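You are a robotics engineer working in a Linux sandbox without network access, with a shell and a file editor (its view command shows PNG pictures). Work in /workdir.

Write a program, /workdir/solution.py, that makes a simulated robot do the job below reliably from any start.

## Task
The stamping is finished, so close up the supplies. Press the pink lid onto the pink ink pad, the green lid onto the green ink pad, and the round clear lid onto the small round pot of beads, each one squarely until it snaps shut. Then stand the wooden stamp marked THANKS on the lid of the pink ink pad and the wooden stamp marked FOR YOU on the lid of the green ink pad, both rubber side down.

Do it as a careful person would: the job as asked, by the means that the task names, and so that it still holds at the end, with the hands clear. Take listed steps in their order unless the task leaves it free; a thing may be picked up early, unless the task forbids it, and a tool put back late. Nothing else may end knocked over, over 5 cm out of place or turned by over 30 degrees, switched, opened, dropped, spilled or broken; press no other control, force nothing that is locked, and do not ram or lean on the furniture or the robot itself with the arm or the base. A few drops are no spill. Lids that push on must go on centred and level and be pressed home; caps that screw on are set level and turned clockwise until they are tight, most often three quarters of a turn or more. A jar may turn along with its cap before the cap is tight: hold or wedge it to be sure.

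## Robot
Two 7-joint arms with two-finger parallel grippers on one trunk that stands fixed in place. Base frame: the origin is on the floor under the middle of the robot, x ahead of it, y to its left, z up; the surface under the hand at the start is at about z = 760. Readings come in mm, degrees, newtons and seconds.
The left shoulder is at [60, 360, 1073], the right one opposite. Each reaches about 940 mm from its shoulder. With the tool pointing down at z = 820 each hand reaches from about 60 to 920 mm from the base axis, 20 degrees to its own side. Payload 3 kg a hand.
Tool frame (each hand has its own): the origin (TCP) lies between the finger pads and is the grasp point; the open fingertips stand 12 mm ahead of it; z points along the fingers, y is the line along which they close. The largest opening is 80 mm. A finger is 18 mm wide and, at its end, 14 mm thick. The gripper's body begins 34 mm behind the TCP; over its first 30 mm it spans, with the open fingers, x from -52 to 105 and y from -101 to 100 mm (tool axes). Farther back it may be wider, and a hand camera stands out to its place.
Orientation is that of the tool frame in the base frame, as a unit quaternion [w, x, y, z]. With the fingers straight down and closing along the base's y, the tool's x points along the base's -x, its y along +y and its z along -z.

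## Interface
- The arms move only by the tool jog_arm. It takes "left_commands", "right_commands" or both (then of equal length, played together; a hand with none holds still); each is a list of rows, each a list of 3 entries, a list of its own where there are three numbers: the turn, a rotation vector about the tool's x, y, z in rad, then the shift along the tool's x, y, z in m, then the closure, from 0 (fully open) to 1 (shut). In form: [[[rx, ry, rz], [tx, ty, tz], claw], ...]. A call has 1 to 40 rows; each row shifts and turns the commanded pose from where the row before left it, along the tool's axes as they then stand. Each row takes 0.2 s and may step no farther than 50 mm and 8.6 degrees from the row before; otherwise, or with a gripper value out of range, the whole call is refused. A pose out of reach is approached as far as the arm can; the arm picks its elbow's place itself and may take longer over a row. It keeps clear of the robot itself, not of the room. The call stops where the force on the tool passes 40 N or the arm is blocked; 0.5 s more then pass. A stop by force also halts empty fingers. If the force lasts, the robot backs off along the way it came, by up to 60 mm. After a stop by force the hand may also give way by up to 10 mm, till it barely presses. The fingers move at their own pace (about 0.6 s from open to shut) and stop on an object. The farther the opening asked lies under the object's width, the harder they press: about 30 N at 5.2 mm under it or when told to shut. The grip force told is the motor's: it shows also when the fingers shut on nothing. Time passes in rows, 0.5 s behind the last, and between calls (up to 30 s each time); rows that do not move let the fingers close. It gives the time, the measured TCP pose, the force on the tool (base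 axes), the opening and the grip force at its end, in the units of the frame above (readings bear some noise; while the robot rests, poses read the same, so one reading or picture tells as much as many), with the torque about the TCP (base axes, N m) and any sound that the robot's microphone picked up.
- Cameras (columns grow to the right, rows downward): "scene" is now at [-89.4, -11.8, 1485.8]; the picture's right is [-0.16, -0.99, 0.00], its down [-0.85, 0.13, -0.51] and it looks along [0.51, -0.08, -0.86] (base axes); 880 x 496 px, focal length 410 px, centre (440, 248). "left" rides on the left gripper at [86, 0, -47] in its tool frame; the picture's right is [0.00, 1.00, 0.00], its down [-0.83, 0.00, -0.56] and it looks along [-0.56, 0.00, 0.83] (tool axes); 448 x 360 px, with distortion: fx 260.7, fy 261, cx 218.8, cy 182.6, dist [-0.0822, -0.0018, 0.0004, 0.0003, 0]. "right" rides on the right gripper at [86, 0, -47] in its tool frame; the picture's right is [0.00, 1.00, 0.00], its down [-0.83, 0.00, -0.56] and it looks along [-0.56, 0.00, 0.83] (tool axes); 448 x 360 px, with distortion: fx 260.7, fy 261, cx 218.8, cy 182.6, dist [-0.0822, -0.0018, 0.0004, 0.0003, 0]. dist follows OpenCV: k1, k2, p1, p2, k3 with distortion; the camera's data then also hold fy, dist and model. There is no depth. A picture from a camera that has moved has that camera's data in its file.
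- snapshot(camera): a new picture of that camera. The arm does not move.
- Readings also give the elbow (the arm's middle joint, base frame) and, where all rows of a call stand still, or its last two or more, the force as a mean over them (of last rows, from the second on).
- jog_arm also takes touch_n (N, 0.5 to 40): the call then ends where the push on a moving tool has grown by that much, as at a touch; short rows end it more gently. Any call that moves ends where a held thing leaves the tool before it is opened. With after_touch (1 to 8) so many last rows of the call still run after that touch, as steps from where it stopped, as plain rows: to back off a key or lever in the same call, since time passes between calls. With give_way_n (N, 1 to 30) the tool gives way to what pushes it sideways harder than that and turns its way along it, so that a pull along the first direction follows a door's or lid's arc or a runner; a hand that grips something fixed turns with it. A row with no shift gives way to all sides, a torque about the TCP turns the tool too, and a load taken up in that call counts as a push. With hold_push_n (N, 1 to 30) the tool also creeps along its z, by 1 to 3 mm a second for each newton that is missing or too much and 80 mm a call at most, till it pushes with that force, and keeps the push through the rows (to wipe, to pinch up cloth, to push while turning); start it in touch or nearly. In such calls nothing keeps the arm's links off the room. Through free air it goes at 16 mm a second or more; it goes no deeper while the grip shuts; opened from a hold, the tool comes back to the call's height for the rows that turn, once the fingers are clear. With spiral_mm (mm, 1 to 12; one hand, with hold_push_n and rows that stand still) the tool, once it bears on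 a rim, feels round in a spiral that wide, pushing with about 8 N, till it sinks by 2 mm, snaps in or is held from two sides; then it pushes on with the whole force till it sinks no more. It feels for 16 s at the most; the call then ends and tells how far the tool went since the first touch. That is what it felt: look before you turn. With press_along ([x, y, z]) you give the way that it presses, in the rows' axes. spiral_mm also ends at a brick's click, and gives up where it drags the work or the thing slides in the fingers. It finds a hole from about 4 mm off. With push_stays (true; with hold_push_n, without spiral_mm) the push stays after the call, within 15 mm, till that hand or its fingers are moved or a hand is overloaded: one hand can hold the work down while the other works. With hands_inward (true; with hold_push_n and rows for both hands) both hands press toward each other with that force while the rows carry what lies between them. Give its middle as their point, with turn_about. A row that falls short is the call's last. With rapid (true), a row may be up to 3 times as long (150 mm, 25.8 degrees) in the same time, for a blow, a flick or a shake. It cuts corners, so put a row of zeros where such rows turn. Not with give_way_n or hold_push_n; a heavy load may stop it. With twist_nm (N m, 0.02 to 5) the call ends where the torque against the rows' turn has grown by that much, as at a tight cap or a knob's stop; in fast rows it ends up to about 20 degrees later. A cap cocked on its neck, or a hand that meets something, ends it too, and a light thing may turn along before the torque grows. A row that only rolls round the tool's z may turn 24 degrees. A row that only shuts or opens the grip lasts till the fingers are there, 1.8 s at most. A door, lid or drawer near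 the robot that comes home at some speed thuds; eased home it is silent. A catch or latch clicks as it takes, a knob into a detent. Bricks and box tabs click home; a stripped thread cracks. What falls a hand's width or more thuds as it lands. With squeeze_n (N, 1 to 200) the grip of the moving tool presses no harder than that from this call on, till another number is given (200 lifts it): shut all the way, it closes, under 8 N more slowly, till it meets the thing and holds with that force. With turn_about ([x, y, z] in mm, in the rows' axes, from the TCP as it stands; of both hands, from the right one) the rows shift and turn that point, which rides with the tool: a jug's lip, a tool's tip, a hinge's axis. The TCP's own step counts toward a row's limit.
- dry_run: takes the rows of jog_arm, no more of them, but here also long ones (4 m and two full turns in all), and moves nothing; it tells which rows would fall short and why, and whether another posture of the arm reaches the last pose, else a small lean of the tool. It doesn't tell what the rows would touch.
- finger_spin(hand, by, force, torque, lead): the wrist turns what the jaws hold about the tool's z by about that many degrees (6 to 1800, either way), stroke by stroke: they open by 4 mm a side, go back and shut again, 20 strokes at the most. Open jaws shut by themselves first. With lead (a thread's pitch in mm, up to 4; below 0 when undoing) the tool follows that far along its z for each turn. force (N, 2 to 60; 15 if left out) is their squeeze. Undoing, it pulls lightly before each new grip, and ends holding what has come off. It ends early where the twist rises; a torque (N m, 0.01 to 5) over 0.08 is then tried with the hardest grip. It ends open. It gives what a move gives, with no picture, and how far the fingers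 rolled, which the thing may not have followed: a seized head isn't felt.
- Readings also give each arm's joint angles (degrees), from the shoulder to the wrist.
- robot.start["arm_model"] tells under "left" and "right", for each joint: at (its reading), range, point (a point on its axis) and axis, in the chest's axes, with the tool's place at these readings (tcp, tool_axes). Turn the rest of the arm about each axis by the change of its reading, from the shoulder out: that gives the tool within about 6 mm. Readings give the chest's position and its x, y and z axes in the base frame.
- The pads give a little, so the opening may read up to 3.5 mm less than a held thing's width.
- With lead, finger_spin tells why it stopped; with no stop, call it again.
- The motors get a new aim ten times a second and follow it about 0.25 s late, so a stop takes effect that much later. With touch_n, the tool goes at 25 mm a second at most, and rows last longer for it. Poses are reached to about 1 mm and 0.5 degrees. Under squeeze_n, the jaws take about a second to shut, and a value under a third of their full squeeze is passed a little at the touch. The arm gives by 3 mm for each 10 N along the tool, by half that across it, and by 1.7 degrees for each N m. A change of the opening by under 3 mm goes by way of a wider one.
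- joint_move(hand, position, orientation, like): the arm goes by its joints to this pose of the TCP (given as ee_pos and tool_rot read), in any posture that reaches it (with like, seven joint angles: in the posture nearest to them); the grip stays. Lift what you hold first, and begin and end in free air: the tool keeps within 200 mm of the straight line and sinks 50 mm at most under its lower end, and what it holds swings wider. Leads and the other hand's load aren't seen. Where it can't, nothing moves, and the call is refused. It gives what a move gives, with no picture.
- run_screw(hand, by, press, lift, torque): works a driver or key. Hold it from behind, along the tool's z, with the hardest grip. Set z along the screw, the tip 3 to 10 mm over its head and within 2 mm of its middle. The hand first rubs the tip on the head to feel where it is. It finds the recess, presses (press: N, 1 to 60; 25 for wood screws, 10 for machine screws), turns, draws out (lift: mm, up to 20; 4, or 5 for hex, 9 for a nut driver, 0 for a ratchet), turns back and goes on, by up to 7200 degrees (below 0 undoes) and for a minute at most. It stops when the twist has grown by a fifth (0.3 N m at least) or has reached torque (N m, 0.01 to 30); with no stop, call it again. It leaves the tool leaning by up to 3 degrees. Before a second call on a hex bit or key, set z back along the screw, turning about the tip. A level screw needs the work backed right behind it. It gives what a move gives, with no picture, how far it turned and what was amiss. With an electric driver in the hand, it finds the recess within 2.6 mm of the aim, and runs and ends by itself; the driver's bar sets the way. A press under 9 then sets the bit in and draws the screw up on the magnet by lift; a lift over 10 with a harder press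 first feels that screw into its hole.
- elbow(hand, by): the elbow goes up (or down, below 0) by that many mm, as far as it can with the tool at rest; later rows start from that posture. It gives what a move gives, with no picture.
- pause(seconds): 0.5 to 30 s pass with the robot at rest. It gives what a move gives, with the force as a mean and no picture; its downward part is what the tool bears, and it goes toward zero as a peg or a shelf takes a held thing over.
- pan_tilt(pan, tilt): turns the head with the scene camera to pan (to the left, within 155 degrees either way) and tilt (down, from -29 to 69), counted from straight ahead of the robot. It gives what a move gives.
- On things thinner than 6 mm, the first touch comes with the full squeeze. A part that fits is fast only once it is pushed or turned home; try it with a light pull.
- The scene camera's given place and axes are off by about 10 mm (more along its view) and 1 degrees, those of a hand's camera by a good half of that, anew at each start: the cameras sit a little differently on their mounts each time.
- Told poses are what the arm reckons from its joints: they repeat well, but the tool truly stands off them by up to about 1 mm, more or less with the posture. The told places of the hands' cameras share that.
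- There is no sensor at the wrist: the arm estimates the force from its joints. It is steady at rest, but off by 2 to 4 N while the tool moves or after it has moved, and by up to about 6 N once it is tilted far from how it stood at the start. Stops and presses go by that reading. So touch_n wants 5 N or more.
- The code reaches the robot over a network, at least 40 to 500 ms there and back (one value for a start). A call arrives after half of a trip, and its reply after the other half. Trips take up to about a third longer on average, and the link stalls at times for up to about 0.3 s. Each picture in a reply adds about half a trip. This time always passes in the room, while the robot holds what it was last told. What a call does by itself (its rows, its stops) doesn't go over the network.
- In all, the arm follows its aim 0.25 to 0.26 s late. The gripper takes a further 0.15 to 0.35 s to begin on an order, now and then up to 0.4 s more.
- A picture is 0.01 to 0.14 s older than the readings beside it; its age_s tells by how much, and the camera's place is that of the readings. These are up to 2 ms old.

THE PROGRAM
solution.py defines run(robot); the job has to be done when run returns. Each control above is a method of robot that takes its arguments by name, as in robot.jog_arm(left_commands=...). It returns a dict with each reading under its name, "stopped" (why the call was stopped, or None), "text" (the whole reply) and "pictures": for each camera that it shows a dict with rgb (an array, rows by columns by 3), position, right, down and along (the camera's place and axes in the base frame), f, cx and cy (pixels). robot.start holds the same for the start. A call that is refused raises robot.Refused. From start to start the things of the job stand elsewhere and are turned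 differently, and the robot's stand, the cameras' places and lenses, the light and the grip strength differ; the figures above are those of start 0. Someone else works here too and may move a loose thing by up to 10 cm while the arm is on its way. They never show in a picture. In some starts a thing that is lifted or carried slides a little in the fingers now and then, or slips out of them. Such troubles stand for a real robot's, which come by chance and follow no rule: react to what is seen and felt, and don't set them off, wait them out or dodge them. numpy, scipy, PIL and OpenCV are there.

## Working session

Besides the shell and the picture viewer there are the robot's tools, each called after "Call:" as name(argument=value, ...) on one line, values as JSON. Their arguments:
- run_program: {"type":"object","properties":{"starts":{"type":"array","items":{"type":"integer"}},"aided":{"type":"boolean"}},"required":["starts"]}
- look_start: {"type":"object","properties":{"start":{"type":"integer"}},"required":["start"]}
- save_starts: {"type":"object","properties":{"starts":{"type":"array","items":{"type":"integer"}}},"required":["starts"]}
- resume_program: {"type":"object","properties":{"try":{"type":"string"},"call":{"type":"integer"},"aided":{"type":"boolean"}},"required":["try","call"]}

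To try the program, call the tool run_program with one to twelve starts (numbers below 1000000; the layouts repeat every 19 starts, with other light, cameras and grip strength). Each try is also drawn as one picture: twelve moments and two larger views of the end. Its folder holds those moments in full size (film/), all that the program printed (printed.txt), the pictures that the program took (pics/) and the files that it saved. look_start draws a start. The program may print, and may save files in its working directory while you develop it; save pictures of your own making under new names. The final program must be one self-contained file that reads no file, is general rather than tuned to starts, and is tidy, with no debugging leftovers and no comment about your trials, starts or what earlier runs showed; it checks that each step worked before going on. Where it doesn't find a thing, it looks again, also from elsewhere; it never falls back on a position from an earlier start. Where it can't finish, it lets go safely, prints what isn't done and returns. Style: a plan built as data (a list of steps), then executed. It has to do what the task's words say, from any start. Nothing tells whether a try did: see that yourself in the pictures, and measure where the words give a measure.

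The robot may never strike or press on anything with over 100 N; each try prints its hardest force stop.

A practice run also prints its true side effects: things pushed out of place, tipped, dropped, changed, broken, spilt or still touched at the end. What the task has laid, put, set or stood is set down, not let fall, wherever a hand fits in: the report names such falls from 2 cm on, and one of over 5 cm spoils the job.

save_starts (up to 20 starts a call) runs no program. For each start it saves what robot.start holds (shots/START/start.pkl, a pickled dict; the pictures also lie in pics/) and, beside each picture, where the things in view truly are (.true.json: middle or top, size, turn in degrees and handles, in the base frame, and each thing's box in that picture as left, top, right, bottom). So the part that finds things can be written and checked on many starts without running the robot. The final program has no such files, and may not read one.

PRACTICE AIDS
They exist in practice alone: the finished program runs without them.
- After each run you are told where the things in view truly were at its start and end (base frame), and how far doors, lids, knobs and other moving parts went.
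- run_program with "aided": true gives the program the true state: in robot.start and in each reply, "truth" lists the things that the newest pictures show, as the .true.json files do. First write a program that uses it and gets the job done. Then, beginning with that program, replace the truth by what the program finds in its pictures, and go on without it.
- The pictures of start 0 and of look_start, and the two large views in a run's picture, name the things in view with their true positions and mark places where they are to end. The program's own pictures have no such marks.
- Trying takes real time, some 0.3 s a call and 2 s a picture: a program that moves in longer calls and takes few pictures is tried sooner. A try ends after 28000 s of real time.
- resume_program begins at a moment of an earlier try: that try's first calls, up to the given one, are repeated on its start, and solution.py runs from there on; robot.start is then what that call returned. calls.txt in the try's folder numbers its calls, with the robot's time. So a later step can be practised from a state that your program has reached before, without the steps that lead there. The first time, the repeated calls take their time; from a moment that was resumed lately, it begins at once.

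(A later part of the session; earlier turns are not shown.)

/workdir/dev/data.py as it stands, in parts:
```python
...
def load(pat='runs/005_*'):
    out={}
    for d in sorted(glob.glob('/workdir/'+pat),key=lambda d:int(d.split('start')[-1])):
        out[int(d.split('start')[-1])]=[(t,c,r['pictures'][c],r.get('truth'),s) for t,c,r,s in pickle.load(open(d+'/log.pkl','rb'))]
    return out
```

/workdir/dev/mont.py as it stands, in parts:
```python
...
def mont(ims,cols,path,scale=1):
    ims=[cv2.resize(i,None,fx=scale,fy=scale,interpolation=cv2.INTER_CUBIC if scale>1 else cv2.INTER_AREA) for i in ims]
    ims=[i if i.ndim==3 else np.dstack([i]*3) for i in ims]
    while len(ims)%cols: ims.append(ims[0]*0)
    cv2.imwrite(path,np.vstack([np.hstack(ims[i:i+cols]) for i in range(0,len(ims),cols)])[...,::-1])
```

```bash
cd /workdir; ls; ls dev runs; cat dev/a_vision.py
```

```text
dev
pics
runs
shots
solution.py
start0
dev:
a_vision.py
cal.pkl
data.py
lib0.py
lib1.py
mont.py
p0.py
t1.py
t2.py
t3.py
t4.py

runs:
002_start0
003_start0
004_start0
005_start1
005_start10
005_start12
005_start13
005_start2
005_start3
005_start5
005_start9
"""Close the two ink pads and the bead pot, then stand each stamp on its pad.

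Lengths are in mm and angles in degrees. Poses are 4 x 4 matrices; a thing's own
frame has its origin in the middle of its underside, x along its length and z up.
"""
from dataclasses import dataclass
from functools import lru_cache
from itertools import product

import cv2
import numpy as np
from numpy.linalg import inv, norm
from scipy.ndimage import gaussian_filter1d, map_coordinates
from scipy.optimize import least_squares
from scipy.spatial.transform import Rotation

# (action, the thing that is moved, the thing that it goes on)
PLAN = [
    ("close", "pink lid", "pink pad"),
    ("close", "green lid", "green pad"),
    ("close", "clear lid", "bead pot"),
    ("stand", "THANKS stamp", "pink lid"),
    ("stand", "FOR YOU stamp", "green lid"),
]


@dataclass(frozen=True)
class Label:
    """Dark print on a light field on the top of a thing."""
    text: str
    text_size: tuple
    field: tuple
    offset: float = 0.0      # of the field's middle, along the thing's y
    border: tuple = None


@dataclass(frozen=True)
class Shape:
    kind: str
    length: float
    width: float
    height: float
    seat: float = 0.0        # height of the underside of what belongs on it
    tint: int = 0            # +1 pink, -1 green
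    label: Label = None

    @property
    def round(self):
        return self.kind in ("pot", "cap")


SHAPES = {
    "pink lid": Shape("lid", 90, 60, 8, seat=8, tint=1),
    "green lid": Shape("lid", 90, 60, 8, seat=8, tint=-1),
    "pink pad": Shape("pad", 90, 60, 14, seat=9, tint=1),
    "green pad": Shape("pad", 90, 60, 14, seat=9, tint=-1),
    "bead pot": Shape("pot", 59, 59, 26, seat=21),
    "clear lid": Shape("cap", 63, 63, 7.3, label=Label("BEADS", (25.8, 5.6), (32, 10), offset=10.3)),
    "THANKS stamp": Shape("stamp", 50, 28, 26, label=Label("THANKS", (32.6, 6), (48, 26), border=(45.4, 23.8))),
    "FOR YOU stamp": Shape("stamp", 50, 28, 26, label=Label("FOR YOU", (34.6, 6), (48, 26), border=(45.4, 23.8))),
}
FELT = (77.6, 47.6, 2.5)     # the inked part of a pad, and how far it stands out of the tray
POT_BORE = 27.9              # inner radius of the pot's rim
DESK = 760.0
AREA = ((300, 820), (-660, 660))      # the part of the desk that is searched


# ---------------------------------------------------------------- geometry

def frame(position=(0, 0, 0), yaw=0.0, pitch=0.0, roll=0.0):
    pose = np.eye(4)
    pose[:3, :3] = Rotation.from_euler("ZYX", (yaw, pitch, roll), degrees=True).as_matrix()
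    pose[:3, 3] = position
    return pose


def nudged(pose, change):
    """The pose, shifted and turned in its own axes by (x, y, z, yaw, pitch, roll)."""
    return pose @ frame(change[:3], *change[3:])


def apply(pose, points):
    return np.asarray(points, float) @ pose[:3, :3].T + pose[:3, 3]


def yaw_of(pose):
    return np.degrees(np.arctan2(pose[1, 0], pose[0, 0]))


def tilt_of(pose):
    return np.degrees(np.arccos(min(pose[2, 2], 1.0)))


def heading(yaw):
    return np.stack([np.cos(np.radians(yaw)), np.sin(np.radians(yaw))], -1)


def wrap(angle, period=360.0):
    return (angle + period / 2) % period - period / 2


def gap(shape, pose, points):
    """Distances, seen from above, from points (x, y) to a thing's outline; below 0 inside."""
    local = np.abs((np.asarray(points, float) - pose[:2, 3]) @ pose[:2, :2])
    if shape.round:
        return norm(local, axis=-1) - shape.width / 2
    beyond = local - (shape.length / 2, shape.width / 2)
    return norm(np.maximum(beyond, 0), axis=-1) + np.minimum(beyond.max(-1), 0)


# ---------------------------------------------------------------- pictures

def blur(image, sigma):
    return cv2.GaussianBlur(image.astype(np.float32), (0, 0), sigma)


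class View:
    """A picture with its camera's pose, its colours scaled so that the desk is white."""

    def __init__(self, picture, pose, hidden=()):
        self.pose = pose
        self.focal = np.array([picture["f"], picture.get("fy", picture["f"])])
        self.centre = np.array([picture["cx"], picture["cy"]])
        self.dist = np.asarray(picture.get("dist", np.zeros(5)), float)
        rgb = np.asarray(picture["rgb"], np.float32)
        paleness = rgb.min(2)
        rgb = rgb / np.maximum(np.median(rgb[paleness >= np.percentile(paleness, 60)], 0), 1)
        red, green, blue = cv2.split(rgb)
        self.grey = (red + green + blue) / 3
        self.magenta = (red + blue) / 2 - green
        self.yellow = green - blue
        self.clear = np.ones(self.grey.shape, np.float32)
        for corners in hidden:
            self.hide(corners)

    def hide(self, corners):
        """Ignore what lies behind the solid with these corners."""
        cv2.fillConvexPoly(self.clear, cv2.convexHull(self.project(corners).astype(np.int32)), 0)

    def project(self, points, pose=None):
        local = apply(inv(self.pose if pose is None else pose), points)
        depth = np.maximum(local[..., 2], 5.0)
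        x, y = local[..., 0] / depth, local[..., 1] / depth
        k1, k2, p1, p2, k3 = self.dist
        r2 = np.minimum(x * x + y * y, 2.5)
        radial = 1 + r2 * (k1 + r2 * (k2 + r2 * k3))
        bent = [x * radial + 2 * p1 * x * y + p2 * (r2 + 2 * x * x),
                y * radial + 2 * p2 * x * y + p1 * (r2 + 2 * y * y)]
        return self.centre + self.focal * np.stack(bent, -1)

    def sample(self, image, points):
        pixels = self.project(points)
        return map_coordinates(image, [pixels[..., 1], pixels[..., 0]], output=float, order=1)

    def sees(self, points):
        return self.sample(self.clear, points) > 0.99

    def pixel_size(self, point):
        return max(apply(inv(self.pose), point)[2], 20.0) / self.focal[0]


def lattice(size, pitch):
    """Points that cover a rectangle about the origin, as rows (y falling) and columns (x rising)."""
    xs, ys = ((np.arange(round(side / pitch)) - (round(side / pitch) - 1) / 2) * pitch for side in size)
    x, y = np.meshgrid(xs, -ys)
    return np.dstack([x, y, np.zeros_like(x)])


class Chart:
    """What a view shows of a level plane, redrawn as from above at 1 mm a pixel."""

    def __init__(self, view, height, area):
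        points = lattice(np.ptp(area, axis=1), 1.0) + (*np.mean(area, axis=1), DESK + height)
        self.xy = points[..., :2]
        self.seen = view.sees(points)
        self.grey = view.sample(view.grey, points)
        level = blur(self.grey, 1) + 0.05
        self.magenta = blur(view.sample(view.magenta, points), 1) / level
        self.yellow = blur(view.sample(view.yellow, points), 1) / level

    def peaks(self, score, least, count):
        """The places of the highest separate peaks of a score, with their values."""
        score = np.where(self.seen, score, 0).astype(np.float32)
        for _ in range(count):
            _, value, _, (column, row) = cv2.minMaxLoc(score)
            if value < least:
                return
            yield self.xy[row, column], value
            cv2.circle(score, (column, row), 26, 0, -1)


def ring_mean(image, inner, outer):
    """The mean of a chart's image over a ring about each pixel."""
    radius = norm(lattice((2 * int(outer) + 3,) * 2, 1.0), axis=-1)
    kernel = ((radius >= inner) & (radius <= outer)).astype(np.float32)
    return cv2.filter2D(image.astype(np.float32), -1, kernel / kernel.sum(), borderType=cv2.BORDER_CONSTANT)


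# ---------------------------------------------------------------- fitting shapes to pictures

# How far (x, y, z, yaw, pitch, roll) may be expected to differ from a first guess.
ON_DESK = (30, 30, 0.001, 30, 0.001, 0.001)
LEVEL = (30, 30, 30, 30, 0.001, 0.001)
ANYHOW = (30, 30, 30, 30, 3, 3)
IN_HAND = (10, 10, 10, 10, 1, 0.3)


def outline(shape, eye):
    """Points on the edge that shows best from the eye (in the thing's frame), with outward normals."""
    if shape.round:
        normals = np.c_[heading(np.arange(0, 360, 4) - 43.0), np.zeros(90)]
        return normals * POT_BORE + (0, 0, shape.height), normals
    length, width, side = FELT if shape.kind == "pad" else (shape.length, shape.width, 0)
    half = np.array([length - 0.5, width - 0.5, 0]) / 2       # blur eats a little of a coloured patch
    points, normals = [], []
    for normal in np.array([(1, 0, 0), (0, 1, 0), (-1, 0, 0), (0, -1, 0)], float):
        along = np.cross((0, 0, 1), normal)
        faces_eye = (eye - normal * half) @ normal > 0
        for share in np.linspace(-0.9, 0.9, 24):
            points.append((normal + share * along) * half + (0, 0, shape.height - side * faces_eye))
            normals.append(normal)
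    return np.array(points), np.array(normals)


@dataclass
class Edges:
    points: np.ndarray       # on the thing's outline, in its frame
    normals: np.ndarray
    pixels: np.ndarray       # where the picture shows the edge
    across: np.ndarray       # the edge's normals in the picture

    def misfit(self, view, pose, camera=None):
        return ((view.project(apply(pose, self.points), camera) - self.pixels) * self.across).sum(1)


def trace_edges(view, shape, pose, reach):
    """Search across the expected outline, as far as reach, for the real one."""
    points, normals = outline(shape, apply(inv(pose), view.pose[:3, 3]))
    steps = np.arange(-reach - 1.5, reach + 1.55, 0.1)
    rays = apply(pose, points[:, None] + steps[:, None] * normals[:, None])
    image = -np.log(view.grey + 0.3) if shape.round else view.magenta * shape.tint
    slope = -10 * gaussian_filter1d(view.sample(image, rays), 4, axis=1, order=1)
    seen = cv2.erode(view.sees(rays).astype(np.uint8), np.ones((1, 25), np.uint8)) > 0
    slope = np.where(seen & (np.abs(steps) <= reach), slope, 0)
    keep = (slope.max(1) > 0.008) & seen[:, len(steps) // 2]
    spots = rays[np.arange(len(rays)), slope.argmax(1)][keep]
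    pixels = view.project(spots)
    along = view.project(spots + np.cross((0, 0, 1), normals[keep]) @ pose[:3, :3].T) - pixels
    across = along[:, ::-1] * (1, -1) / norm(along, axis=1, keepdims=True)
    return Edges(points[keep], normals[keep], pixels, across)


def fit_outline(view, shape, guess, freedom, reaches):
    """The pose at which a lid's, pad's or pot's outline matches the picture, or None."""
    change = np.zeros(6)
    for reach in reaches:
        edges = trace_edges(view, shape, nudged(guess, change), reach)
        if len(edges.points) < 25:
            return None
        change = least_squares(lambda c: np.r_[edges.misfit(view, nudged(guess, c)), c / freedom],
                               change, loss="soft_l1", f_scale=0.5, x_scale=freedom, max_nfev=25).x
    pose = nudged(guess, change)
    good = np.abs(edges.misfit(view, pose)) < 1.5
    held_both_ways = np.abs(edges.normals[good, :2]).sum(0).min() >= 8
    if good.mean() < 0.65 or not held_both_ways:
        return None
    inside = apply(pose, edges.points - 4 * edges.normals)
    if shape.tint and np.median(shape.tint * view.sample(view.magenta / (view.grey + 0.05), inside)) < 0.08:
        return None
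    return pose


def fit_pot(view, shape, guess):
    """Settle on the rim, rather than on the edge of the heap of beads, and fit it."""
    points, normals = outline(shape, None)
    shifts = lattice((24, 24), 0.5).reshape(-1, 1, 3)
    image = np.log(view.grey + 0.3)
    step = max(0.6, view.pixel_size(guess[:3, 3]))
    rise = (view.sample(image, apply(guess, shifts + points + step * normals))
            - view.sample(image, apply(guess, shifts + points - step * normals)))
    guess = guess @ frame(shifts[np.clip(rise, -0.06, 0.06).sum(1).argmax(), 0])
    pose = fit_outline(view, shape, guess, ON_DESK, (2 * step, 1.5 * step))
    if pose is None:
        return None
    beads, desk = (np.median(view.sample(view.grey, apply(pose, points + out * normals))) for out in (-14, 10))
    return pose if beads < 0.7 * desk else None


@lru_cache(maxsize=None)
def label_print(label):
    """The label as a picture of 0.1 mm a pixel: 1 where it is light, 0 on the print."""
    sheet = np.zeros((200, 900), np.uint8)
    cv2.putText(sheet, label.text, (30, 150), cv2.FONT_HERSHEY_SIMPLEX, 4.5, 255, 19)
    left, top, width, height = cv2.boundingRect(sheet)
    ink = np.zeros((round(label.field[1] * 10), round(label.field[0] * 10)), np.uint8)
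    middle = np.array(ink.shape[::-1]) // 2
    half = np.round(np.array(label.text_size) * 5).astype(int)
    (x0, y0), (x1, y1) = middle - half, middle + half
    ink[y0:y1, x0:x1] = cv2.resize(sheet[top:top + height, left:left + width], (x1 - x0, y1 - y0))
    if label.border:
        half = np.round(np.array(label.border) * 5).astype(int)
        cv2.rectangle(ink, (middle - half).tolist(), (middle + half).tolist(), 255, 5)
    return 1 - ink.astype(np.float32) / 255


def label_pattern(view, shape, pose, pitch):
    """The label as sharp as this view shows it, and its pose in the thing's frame."""
    place = frame((0, shape.label.offset, shape.height))
    sigma = 10 * view.pixel_size((pose @ place)[:3, 3])
    size = tuple(round(side / pitch) for side in shape.label.field)
    return cv2.resize(blur(label_print(shape.label), sigma), size, interpolation=cv2.INTER_AREA), place


def fit_label(view, shape, guess, freedom, reach, turns=(0,)):
    """Find a thing's label within reach of the guess. Gives how alike it looks (to 1), and the pose."""
    pattern, place = label_pattern(view, shape, guess, 0.5)
    patch = view.sample(view.grey, apply(guess, lattice((110, 110), 0.5) + (0, 0, shape.height))).astype(np.float32)
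    window = apply(place, lattice(np.add(shape.label.field, 2 * reach), 0.5))
    matches = []
    for turn in turns:
        turned = guess @ frame(yaw=turn)
        cells = apply(frame(yaw=turn), window)[..., :2] * (2, -2) + (len(patch) - 1) / 2
        match = cv2.matchTemplate(cv2.remap(patch, cells.astype(np.float32), None, cv2.INTER_LINEAR),
                                  pattern, cv2.TM_CCOEFF_NORMED)
        _, likeness, _, (column, row) = cv2.minMaxLoc(match)
        matches.append((likeness, turned @ frame((column / 2 - reach, reach - row / 2, 0))))
    start = max(matches, key=lambda match: match[0])[1]

    pattern, _ = label_pattern(view, shape, guess, 0.4)
    points = lattice(shape.label.field, 0.4).reshape(-1, 3)
    shading = np.linalg.qr(points + (0, 0, 1))[0]

    def contrast(values):
        values = values - shading @ (shading.T @ values)
        return values / (norm(values) + 1e-9)

    def misfit(change):
        return contrast(view.sample(view.grey, apply(nudged(start, change) @ place, points))) - wanted

    wanted = contrast(pattern.ravel())
    change = least_squares(lambda c: np.r_[40 * misfit(c), c / freedom], np.zeros(6), x_scale=freedom, max_nfev=20).x
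    pose = nudged(start, change)
    in_sight = view.sees(apply(pose @ place, points)).mean() > 0.8
    return (1 - norm(misfit(change)) ** 2 / 2) * in_sight, pose


# ---------------------------------------------------------------- finding things
# Each finder yields (name, merit, pose) for what it finds of its kind within an area.

def find_lids_and_pads(view, area):
    chart = Chart(view, 11, area)
    for colour, tint in (("pink", 1), ("green", -1)):
        mask = ((chart.magenta * tint > (0.25 if tint > 0 else 0.12)) & chart.seen).astype(np.uint8)
        mask = cv2.morphologyEx(mask, cv2.MORPH_OPEN, np.ones((3, 3), np.uint8))
        for contour in cv2.findContours(mask, cv2.RETR_EXTERNAL, cv2.CHAIN_APPROX_NONE)[0]:
            rim = chart.xy[contour[:, 0, 1], contour[:, 0, 0]].astype(np.float32)
            middle, (length, width), yaw = cv2.minAreaRect(rim)
            if length < width:
                length, width, yaw = width, length, yaw + 90
            fill = cv2.contourArea(contour) / max(length * width, 1)
            if not (64 < length < 110 and 38 < width < 75 and fill > 0.8):
                continue
            face = apply(frame((*middle, DESK + 11), yaw), lattice((0.7 * length, 0.6 * width), 1.0))
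            shade = blur(view.sample(view.grey, face), 0.8)
            lettered = np.std(shade - blur(shade, 5)) > 0.035 * np.mean(shade)
            name = colour + (" lid" if lettered else " pad")
            near = view.pixel_size(face[0, 0]) < 0.8
            pose = fit_outline(view, SHAPES[name], frame((*middle, DESK), yaw),
                               ANYHOW if lettered and near else LEVEL, (9, 3, 2))
            if pose is not None and -25 < pose[2, 3] - DESK < 45:
                yield name, fill, pose


def find_pot(view, area):
    chart = Chart(view, 20, area)
    dark = (chart.grey < 0.75 * ring_mean(chart.grey, 0, 60) / (ring_mean(chart.grey > 0, 0, 60) + 0.01)) & chart.seen
    pink = ring_mean(dark & (chart.magenta > 0.1) & (chart.yellow < 0.05), 0, 22)
    gold = ring_mean(dark & (chart.yellow > 0.15), 0, 22)
    score = np.minimum(np.minimum(pink, gold) / 0.08, 1) * (ring_mean(dark, 0, 22) - ring_mean(dark, 36, 42))
    for middle, merit in chart.peaks(score, 0.55, 3):
        pose = fit_pot(view, SHAPES["bead pot"], frame((*middle, DESK)))
        if pose is not None:
            yield "bead pot", merit, pose


def find_clear_lid(view, area):
    shape = SHAPES["clear lid"]
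    chart = Chart(view, shape.height, area)
    shade = np.log(blur(chart.grey, 0.8) + 0.05)
    ridge = cv2.morphologyEx(shade, cv2.MORPH_TOPHAT, cv2.getStructuringElement(cv2.MORPH_ELLIPSE, (11, 11)))
    ridge = np.minimum(ridge / 0.08, 1) * chart.seen
    score = ring_mean(ridge, 27, 30) - (ring_mean(ridge, 21, 24) + ring_mean(ridge, 33, 36)) / 2
    for middle, merit in chart.peaks(score, 0.3, 3):
        likeness, pose = fit_label(view, shape, frame((*middle, DESK)), ON_DESK, 4, range(0, 360, 6))
        if likeness > 0.7:
            yield "clear lid", likeness * merit, pose


def wood_on_desk(chart):
    """Wood-coloured pixels, without the floor beyond the desk's edge."""
    bare = (np.abs(chart.yellow) < 0.1) & (chart.grey > 0.5) & chart.seen
    bare = cv2.morphologyEx(bare.astype(np.uint8), cv2.MORPH_OPEN, np.ones((9, 9), np.uint8))
    desk = np.zeros_like(bare)
    patches = cv2.findContours(bare, cv2.RETR_EXTERNAL, cv2.CHAIN_APPROX_SIMPLE)[0]
    if patches:
        cv2.fillConvexPoly(desk, cv2.convexHull(max(patches, key=cv2.contourArea)), 1)
    return (chart.yellow > 0.15) & (desk > 0) & chart.seen


def find_stamps(view, area):
    names = [name for name, shape in SHAPES.items() if shape.kind == "stamp"]
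    chart = Chart(view, 26, area)
    wood = wood_on_desk(chart) * np.minimum(chart.grey, 0.8)
    eye = view.pose[:3, 3]
    for middle, _ in chart.peaks(ring_mean(wood, 0, 18) - ring_mean(wood, 36, 44), 0.12, 4):
        readings = []
        for name, raised in product(names, (0, 17)):       # on the desk, or on a closed pad
            place = middle + (eye[:2] - middle) * raised / (eye[2] - DESK - 26)
            readings.append((name, *fit_label(view, SHAPES[name], frame((*place, DESK + raised)), LEVEL,
                                              14, range(0, 360, 6))))
        name, likeness, pose = max(readings, key=lambda reading: reading[1])
        if likeness > 0.72:
            yield name, likeness, pose


FINDERS = {"lid": find_lids_and_pads, "pad": find_lids_and_pads, "pot": find_pot,
           "cap": find_clear_lid, "stamp": find_stamps}


def finger_solids(tool, opening):
    """The corners of two solids that enclose the fingers."""
    corners = [(x, opening / 2 + out, z) for x in (-12, 12)
               for out, z in ((-2, 14), (17, 14), (-2, -14), (42, -14), (42, -30), (10, -30))]
    return [apply(tool, np.multiply(corners, (1, side, 1))) for side in (-1, 1)]
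```

```bash
cd /workdir/dev; cat data.py p0.py t1.py t3.py t4.py lib1.py mont.py; cat ../solution.py
```

```text
import pickle,glob,sys
from mont import *
def load(pat='runs/005_*'):
    out={}
    for d in sorted(glob.glob('/workdir/'+pat),key=lambda d:int(d.split('start')[-1])):
        out[int(d.split('start')[-1])]=[(t,c,r['pictures'][c],r.get('truth'),s) for t,c,r,s in pickle.load(open(d+'/log.pkl','rb'))]
    return out
import cv2, numpy as np
from scipy.optimize import least_squares
from scipy.ndimage import map_coordinates, gaussian_filter1d
from scipy.spatial.transform import Rotation
def frame(p=(0,0,0),rv=(0,0,0)):
    T=np.eye(4); T[:3,:3]=Rotation.from_rotvec(rv,degrees=True).as_matrix(); T[:3,3]=p; return T
def apply(T,pts): return np.asarray(pts,float)@T[:3,:3].T+T[:3,3]
inv=np.linalg.inv
def toolpose(S,h):
    w,x,y,z=S[h+'_tool_rot']; return frame(S[h+'_ee_pos'],Rotation.from_quat([x,y,z,w]).as_rotvec(degrees=True))
def told(P):
    T=frame(P['position']); T[:3,:3]=Rotation.from_matrix(np.array([P['right'],P['down'],P['along']]).T).as_matrix(); return T
def vec(T): return np.r_[T[:3,3],Rotation.from_matrix(T[:3,:3]).as_rotvec(degrees=True)]
def proj(P,T,pts,fs=1):
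    q=apply(inv(T),pts); x,y=q[...,0]/q[...,2],q[...,1]/q[...,2]; k1,k2,p1,p2,k3=P.get('dist',np.zeros(5)); r=x*x+y*y
    return np.stack([P['cx']+fs*P['f']*(x*k+2*p1*x*y+p2*(r+2*x*x)),P['cy']+fs*P.get('fy',P['f'])*(y*k+p1*(r+2*y*y)+2*p2*x*y)],-1)
def back(P,T,uv,z,fs=1):
    K=np.array([[P['f']*fs,0,P['cx']],[0,P['fy']*fs,P['cy']],[0,0,1]])
    n=cv2.undistortPoints(np.asarray(uv,float).reshape(-1,1,2),K,np.array(P['dist'],float)).reshape(-1,2)
    d=np.c_[n,np.ones(len(n))]@T[:3,:3].T
    return T[:3,3]+d*((z-T[2,3])/d[:,2])[:,None]
def ortho(P,T,F,half,res,img=None):
    hx,hy=np.broadcast_to(half,2)
    x,y=np.meshgrid(np.arange(-hx,hx+1e-6,res),np.arange(hy,-hy-1e-6,-res))
    uv=proj(P,T,apply(F,np.dstack([x,y,0*x]))).astype(np.float32)
    return cv2.remap(P['rgb'] if img is None else img,uv[...,0],uv[...,1],cv2.INTER_CUBIC)
def quad_edges(P,col,uv0):
    rgb=P['rgb'].astype(np.float32); w=np.median(rgb.reshape(-1,3),0); rgb=rgb/w
    s=rgb[...,0]-rgb[...,1] if col=='pink' else rgb[...,1]-(rgb[...,0]+rgb[...,2])/2
    m=(cv2.GaussianBlur(s/(rgb.mean(2)+.05),(0,0),1)>(.4 if col=='pink' else .15)).astype(np.uint8)
    cs=[c for c in cv2.findContours(m,cv2.RETR_EXTERNAL,cv2.CHAIN_APPROX_NONE)[0] if cv2.pointPolygonTest(c,tuple(map(float,uv0)),False)>0]
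    c=cv2.convexHull(cs[0]); q=cv2.approxPolyN(c,4).reshape(4,2).astype(float); out=[]
    for i in range(4):
        a,b=q[i],q[(i+1)%4]; n=np.array([b[1]-a[1],a[0]-b[0]]); n/=np.linalg.norm(n); n*=np.sign(n@(a-q.mean(0)))
        pts=a+(b-a)*np.linspace(.12,.88,15)[:,None]; t=np.arange(-6,6.01,.1)
        g=pts[:,None]+t[:,None]*n; v=map_coordinates(s,[g[...,1],g[...,0]],order=1)
        d=-gaussian_filter1d(v,8,axis=1,order=1); out.append(pts+t[d.argmax(1)][:,None]*n)
    return out
from p0 import *
from data import *
np.set_printoptions(precision=2,suppress=True,linewidth=170)
D=load(); CAL={}
for s,L in D.items():
  st=pickle.load(open(f'../shots/{s}/start.pkl','rb'))
  for h,col in (('left','pink'),('right','green')):
    M=inv(toolpose(st,h))@told(st['pictures'][h])
    if s==13 and h=='left':
        print(vec(M))
        for t,c,P,T,S in L:
            if c==h: print(t,vec(inv(toolpose(S,h)@M)@told(P)),(told(P)-toolpose(S,h)@M)[:3,3],S[h+'_joint angles'])
    V=[(P,toolpose(S,h)) for t,c,P,T,S in L if c==h and t=='cal']
    allT=[o for t,c,P,T,S in L for o in T]
    lid=(max if h=='left' else min)([o for o in allT if o['name']=='ink pad lid'],key=lambda o:o['centre'][1])
    c0=np.array(lid['centre'])
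    E=[quad_edges(P,col,proj(P,told(P),c0)) for P,T in V]
    def res(x,free):
        r=[];F=frame(x[6:9],(0,0,x[9]))
        for (P,T),e in zip(V,E):
            C=T@M@frame(x[:3],x[3:6])
            for pts in e:
                q=apply(inv(F),back(P,C,pts,x[8],1+x[12]/100)); k=int(np.ptp(q[:,0])>np.ptp(q[:,1]))
                r.append(np.abs(q[:,k])-(45,30)[k]-x[10+k])
        return np.r_[np.concatenate(r),x[10:]*np.array(free)]
    for free in ((0,0,100),(0,0,0)):
        o=least_squares(res,np.r_[np.zeros(6),c0[:2],768,90,0,0,0],args=(free,),loss='soft_l1',f_scale=.3)
        if free[2]: CAL[s,h]=M@frame(o.x[:3],o.x[3:6]); print(s,h[0],'corr',o.x[:6],'lid',o.x[6:12]-np.r_[c0[:2],768,90,0,0],'rms %.2f'%o.fun.std(),end=' ')
        else: print('|',o.x[8].round(1),o.x[10:])
pickle.dump(CAL,open('cal.pkl','wb'))
import a_vision as A, time
from a_vision import *
from p0 import toolpose,told
from data import *
np.set_printoptions(precision=1,suppress=True,linewidth=170)
D=load(); CAL=pickle.load(open('cal.pkl','rb'))
TN={'lid':'ink pad lid','pad':'ink pad','pot':'bead pot','cap':'bead pot lid','stamp':'rubber stamp'}
for s,L in D.items():
    allT=[o for t,c,P,T,S in L if t!='held' for o in T]
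    R={};t0=time.time()
    for t,h,P,T,S in L:
        if t!='survey': continue
        tool=toolpose(S,h); v=View(P,told(P),finger_solids(tool,80))
        for f in set(FINDERS.values()):
            for n,m,p in f(v,AREA):
                e=min(np.hypot(*(p[:2,3]-o['centre'][:2])) for o in allT if o['name']==TN[SHAPES[n].kind])
                R.setdefault(n,[]).append('%.2f/%d'%(m,e))
    print(s,'%.0fs'%(time.time()-t0),'; '.join(n[:7]+' '+' '.join(R.get(n,['MISSING'])) for n in SHAPES))
import a_vision as A, time
from a_vision import *
from p0 import toolpose,told
from data import *
np.set_printoptions(precision=1,suppress=True,linewidth=170)
D=load(); CAL=pickle.load(open('cal.pkl','rb'))
TN={'lid':'ink pad lid','pad':'ink pad','pot':'bead pot','cap':'bead pot lid','stamp':'rubber stamp'}
K={'cal':'lid','pad':'pad','pot':'pot','clear':'cap','stamp':'stamp','held':'pot'}
R={};t0=time.time()
for s,L in D.items():
    allT=[o for t,c,P,T,S in L if t!='held' for o in T]
    for t,h,P,T,S in L:
        if t not in K: continue
        tool=toolpose(S,h); v=View(P,tool@CAL[s,h],finger_solids(tool,S[h+'_width']))
        c=apply(tool,(40,0,0))[:2]; k=K[t]
        o=min([o for o in allT if o['name']==TN[k]],key=lambda o:norm(c-o['centre'][:2])); c=np.array(o['centre'][:2])+((3,0) if k=='cap' else 0)
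        F=[(n,m,p) for n,m,p in FINDERS[k](v,np.c_[c-100,c+100]) if norm(p[:2,3]-c)<30]
        R.setdefault(t,{}).setdefault(s,[]).append(' '.join('%s %.2f (%.1f %.1f %.1f %.1f t%.0f)'%(n[0]+n[-3],m,*(p[:3,3]-[*c,760]),wrap(yaw_of(p)-o['yaw'],180)*(k!='pot'),tilt_of(p)) for n,m,p in F) or 'NONE')
for t in R:
    for s in R[t]: print(t,s,' | '.join(R[t][s]))
print(time.time()-t0)
import numpy as np, pickle
from scipy.spatial.transform import Rotation as Rot
def down(yaw,pitch=0,roll=0):
    return Rot.from_euler('z',yaw,degrees=True)*Rot.from_quat([0,1,0,0])*Rot.from_euler('yx',[pitch,roll],degrees=True)
class Rig:
    def __init__(s,robot):
        s.robot=robot; s.last=robot.start; s.claw={'left':0.,'right':0.}; s.log=[]
        s.cmd={h:s.pose(h) for h in s.claw}
    def pose(s,h):
        w,x,y,z=s.last[h+'_tool_rot']
        return np.array(s.last[h+'_ee_pos']),Rot.from_quat([x,y,z,w])
    def rows(s,h,p,R,step=40,turn=8,still=0):
        p0,R0=s.cmd[h]; p=np.array(p,float)
        rv=(R0.inv()*R).as_rotvec()
        n=max(1,int(np.ceil(max(np.linalg.norm(p-p0)/step,np.degrees(np.linalg.norm(rv))/turn))))
        rows=[]
        for i in range(n):
            Ri=R0*Rot.from_rotvec(rv*i/n)
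            rows.append([(rv/n).tolist(),(Ri.inv().apply((p-p0)/n)/1000).tolist(),s.claw[h]])
        return rows+[[[0,0,0],[0,0,0],s.claw[h]]]*still
    def jog(s,h,rows,**k):
        s.last=s.robot.jog_arm(**{h+'_commands':rows},**k); return s.last
    def move(s,h,p,R,step=40,turn=8,still=0,v=0,**k):
        s.jog(h,s.rows(h,p,R,step,turn,still),**k)
        p1,R1=s.pose(h); p=np.array(p,float)
        if v or np.linalg.norm(p1-p)>2: print('move',h,np.round(p,1),'at',p1,np.round(np.degrees((R.inv()*R1).as_rotvec()),1),'F',s.last[h+'_force'],'w',s.last[h+'_width'],(s.last['stopped'] or '')[:20],s.last.get('heard'))
        if s.last['stopped']: p[2]=p1[2]
        s.cmd[h]=(p,R)
        return s.last
    def grip(s,h,c,**k):
        s.claw[h]=c; return s.jog(h,[[[0,0,0],[0,0,0],c]],**k)
    def snap(s,cam,tag=''):
        r=s.robot.snapshot(camera=cam)
        s.log.append((tag,cam,r,{k:v for k,v in s.last.items() if k!='pictures'}))
        return r
    def save(s):
        pickle.dump(s.log,open('log.pkl','wb'))
import cv2,numpy as np
def mont(ims,cols,path,scale=1):
    ims=[cv2.resize(i,None,fx=scale,fy=scale,interpolation=cv2.INTER_CUBIC if scale>1 else cv2.INTER_AREA) for i in ims]
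    ims=[i if i.ndim==3 else np.dstack([i]*3) for i in ims]
    while len(ims)%cols: ims.append(ims[0]*0)
    cv2.imwrite(path,np.vstack([np.hstack(ims[i:i+cols]) for i in range(0,len(ims),cols)])[...,::-1])
import numpy as np, pickle
from scipy.spatial.transform import Rotation as Rot
def down(yaw,pitch=0,roll=0):
    return Rot.from_euler('z',yaw,degrees=True)*Rot.from_quat([0,1,0,0])*Rot.from_euler('yx',[pitch,roll],degrees=True)
class Rig:
    def __init__(s,robot):
        s.robot=robot; s.last=robot.start; s.claw={'left':0.,'right':0.}; s.log=[]
        s.cmd={h:s.pose(h) for h in s.claw}
    def pose(s,h):
        w,x,y,z=s.last[h+'_tool_rot']
        return np.array(s.last[h+'_ee_pos']),Rot.from_quat([x,y,z,w])
    def rows(s,h,p,R,step=40,turn=8,still=0):
        p0,R0=s.cmd[h]; p=np.array(p,float)
        rv=(R0.inv()*R).as_rotvec()
        n=max(1,int(np.ceil(max(np.linalg.norm(p-p0)/step,np.degrees(np.linalg.norm(rv))/turn))))
        rows=[]
        for i in range(n):
            Ri=R0*Rot.from_rotvec(rv*i/n)
            rows.append([(rv/n).tolist(),(Ri.inv().apply((p-p0)/n)/1000).tolist(),s.claw[h]])
        return rows+[[[0,0,0],[0,0,0],s.claw[h]]]*still
    def jog(s,h,rows,**k):
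        s.last=s.robot.jog_arm(**{h+'_commands':rows},**k); return s.last
    def move(s,h,p,R,step=40,turn=8,still=0,v=0,**k):
        s.jog(h,s.rows(h,p,R,step,turn,still),**k)
        p1,R1=s.pose(h); p=np.array(p,float)
        if v or np.linalg.norm(p1-p)>2: print('move',h,np.round(p,1),'at',p1,np.round(np.degrees((R.inv()*R1).as_rotvec()),1),'F',s.last[h+'_force'],'w',s.last[h+'_width'],(s.last['stopped'] or '')[:20],s.last.get('heard'))
        if s.last['stopped']: p[2]=p1[2]
        s.cmd[h]=(p,R)
        return s.last
    def grip(s,h,c,**k):
        s.claw[h]=c; return s.jog(h,[[[0,0,0],[0,0,0],c]],**k)
    def snap(s,cam,tag=''):
        r=s.robot.snapshot(camera=cam)
        s.log.append((tag,cam,r,{k:v for k,v in s.last.items() if k!='pictures'}))
        return r
    def save(s):
        pickle.dump(s.log,open('log.pkl','wb'))
def run(robot):
    g=Rig(robot)
    T={}
    def snap(h,tag):
        g.last=robot.pause(seconds=0.5)
        r=g.snap(h,tag)
        for o in r['truth']:
            if 'centre' in o and any(k in o['name'] for k in ('ink','bead','stamp')):
                l=T.setdefault(o['name'],[])
                l[:]=[q for q in l if np.hypot(q['centre'][0]-o['centre'][0],q['centre'][1]-o['centre'][1])>20 and 'bead' not in o['name']]+[o]
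    def view(h,xy,yaw,H,obl=18,pitch=0,side=0):
        R=down(yaw,pitch); d=np.array([np.cos(np.radians(yaw)),np.sin(np.radians(yaw))])
        c=np.array([*(np.array(xy[:2])-d*H*np.tan(np.radians(obl))+side*np.array([-d[1],d[0]])),760+H])
        g.move(h,c-R.apply([86,0,-47]),R)
    def park(h): g.move(h,[480,520*(1 if h=='left' else -1),980],down(0))
    robot.pan_tilt(pan=0,tilt=50)
    view('left',(580,430),0,330,0,34);view('right',(580,-140),0,330,0,34);snap('left','survey');snap('right','survey')
    view('right',(580,-430),0,330,0,34);view('left',(580,140),0,330,0,34);snap('left','survey');snap('right','survey')
    park('left');park('right');snap('scene','scene')
    for h,s in (('right',1),('left',-1)):
        lids=sorted(T['ink pad lid'],key=lambda o:o['centre'][1]*s); pads=sorted(T['ink pad'],key=lambda o:o['centre'][1]*s)
        c=lids[0]['centre']
        for yaw,H,obl,pitch,side in ((-30*s,140,25,0,0),(30*s,220,20,0,50),(30*s,160,5,25,0),(90*s,125,35,0,-20),(150*s,140,25,0,0)):
            view(h,c,yaw,H,obl,pitch,side); snap(h,'cal')
        for yaw in (80*s,0): view(h,pads[0]['centre'],yaw,140,22); snap(h,'pad')
        if h=='right':
            for o in list(T['rubber stamp']):
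                view(h,o['centre'],0,150,20); snap(h,'stamp')
            park(h)
    h='left'
    for yaw in (0,-80):
        view(h,T['bead pot'][0]['centre'],yaw,140,18); snap(h,'pot')
        view(h,T['bead pot lid'][0]['centre'],yaw,130,20); snap(h,'clear')
    a=np.array(T['bead pot lid'][0]['centre'][:2])+[2.7,0]
    y0=-135 if int(robot.start['left_ee_pos'][0])%2 else -40
    g.move(h,[*a,830],down(y0));g.move(h,[*a,779],down(y0));g.move(h,[*a,773],down(y0))
    g.grip(h,1);snap(h,'grip')
    g.move(h,[*a,820],down(y0))
    for yaw in (-135,-90,-20):
        view(h,T['bead pot'][0]['centre'],yaw,108,17); snap(h,'held')
    g.save()
```

View /workdir/start0/pics/000_scene.png

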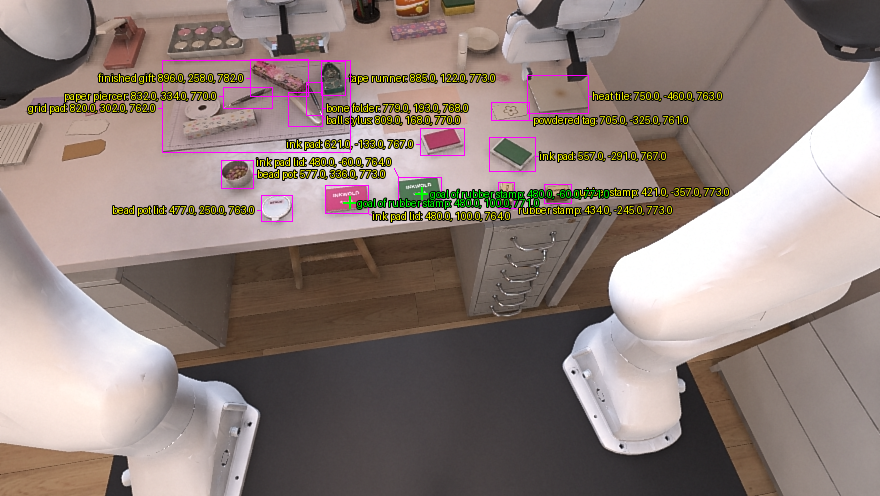

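```bash
cd /workdir/dev; cat > t5.py <<'E'
from data import *
D=load()
ims=[P['rgb'] for s in (1,5,9,12) for t,h,P,T,S in D[s] if t in('held',)]
L=pickle.load(open('../runs/003_start0/log.pkl','rb'))
print([(t,c) for t,c,r,s in L])
mont(ims,3,'/tmp/m.png')
mont([r['pictures'][c]['rgb'] for t,c,r,s in L if c!='scene'][:9],3,'/tmp/m2.png')
E
python t5.py; cat ../runs/005_start1/printed.txt | tail -30
```

```text
[('', 'right'), ('', 'right'), ('', 'right'), ('', 'right'), ('', 'right'), ('', 'right'), ('', 'right'), ('', 'right'), ('', 'right'), ('', 'right'), ('', 'right'), ('', 'right'), ('', 'right'), ('pre', 'right'), ('grip', 'right'), ('lift', 'right'), ('over', 'right'), ('near', 'right'), ('touch', 'right'), ('pushed', 'right'), ('after', 'right'), ('pre', 'right'), ('grip', 'right'), ('lift', 'right'), ('over', 'right'), ('near', 'right'), ('touch', 'right'), ('pushed', 'right'), ('after', 'right'), ('pre', 'left'), ('grip', 'left'), ('lift', 'left'), ('over', 'left'), ('near', 'left'), ('touch', 'left'), ('pushed', 'left'), ('after', 'left')]
move left [497.9  60.4 853. ] at [498.3  58.3 852.5] [0.2 0.1 0.1] F [-0.5, 2.1, 0.4] w 79.9  None
```

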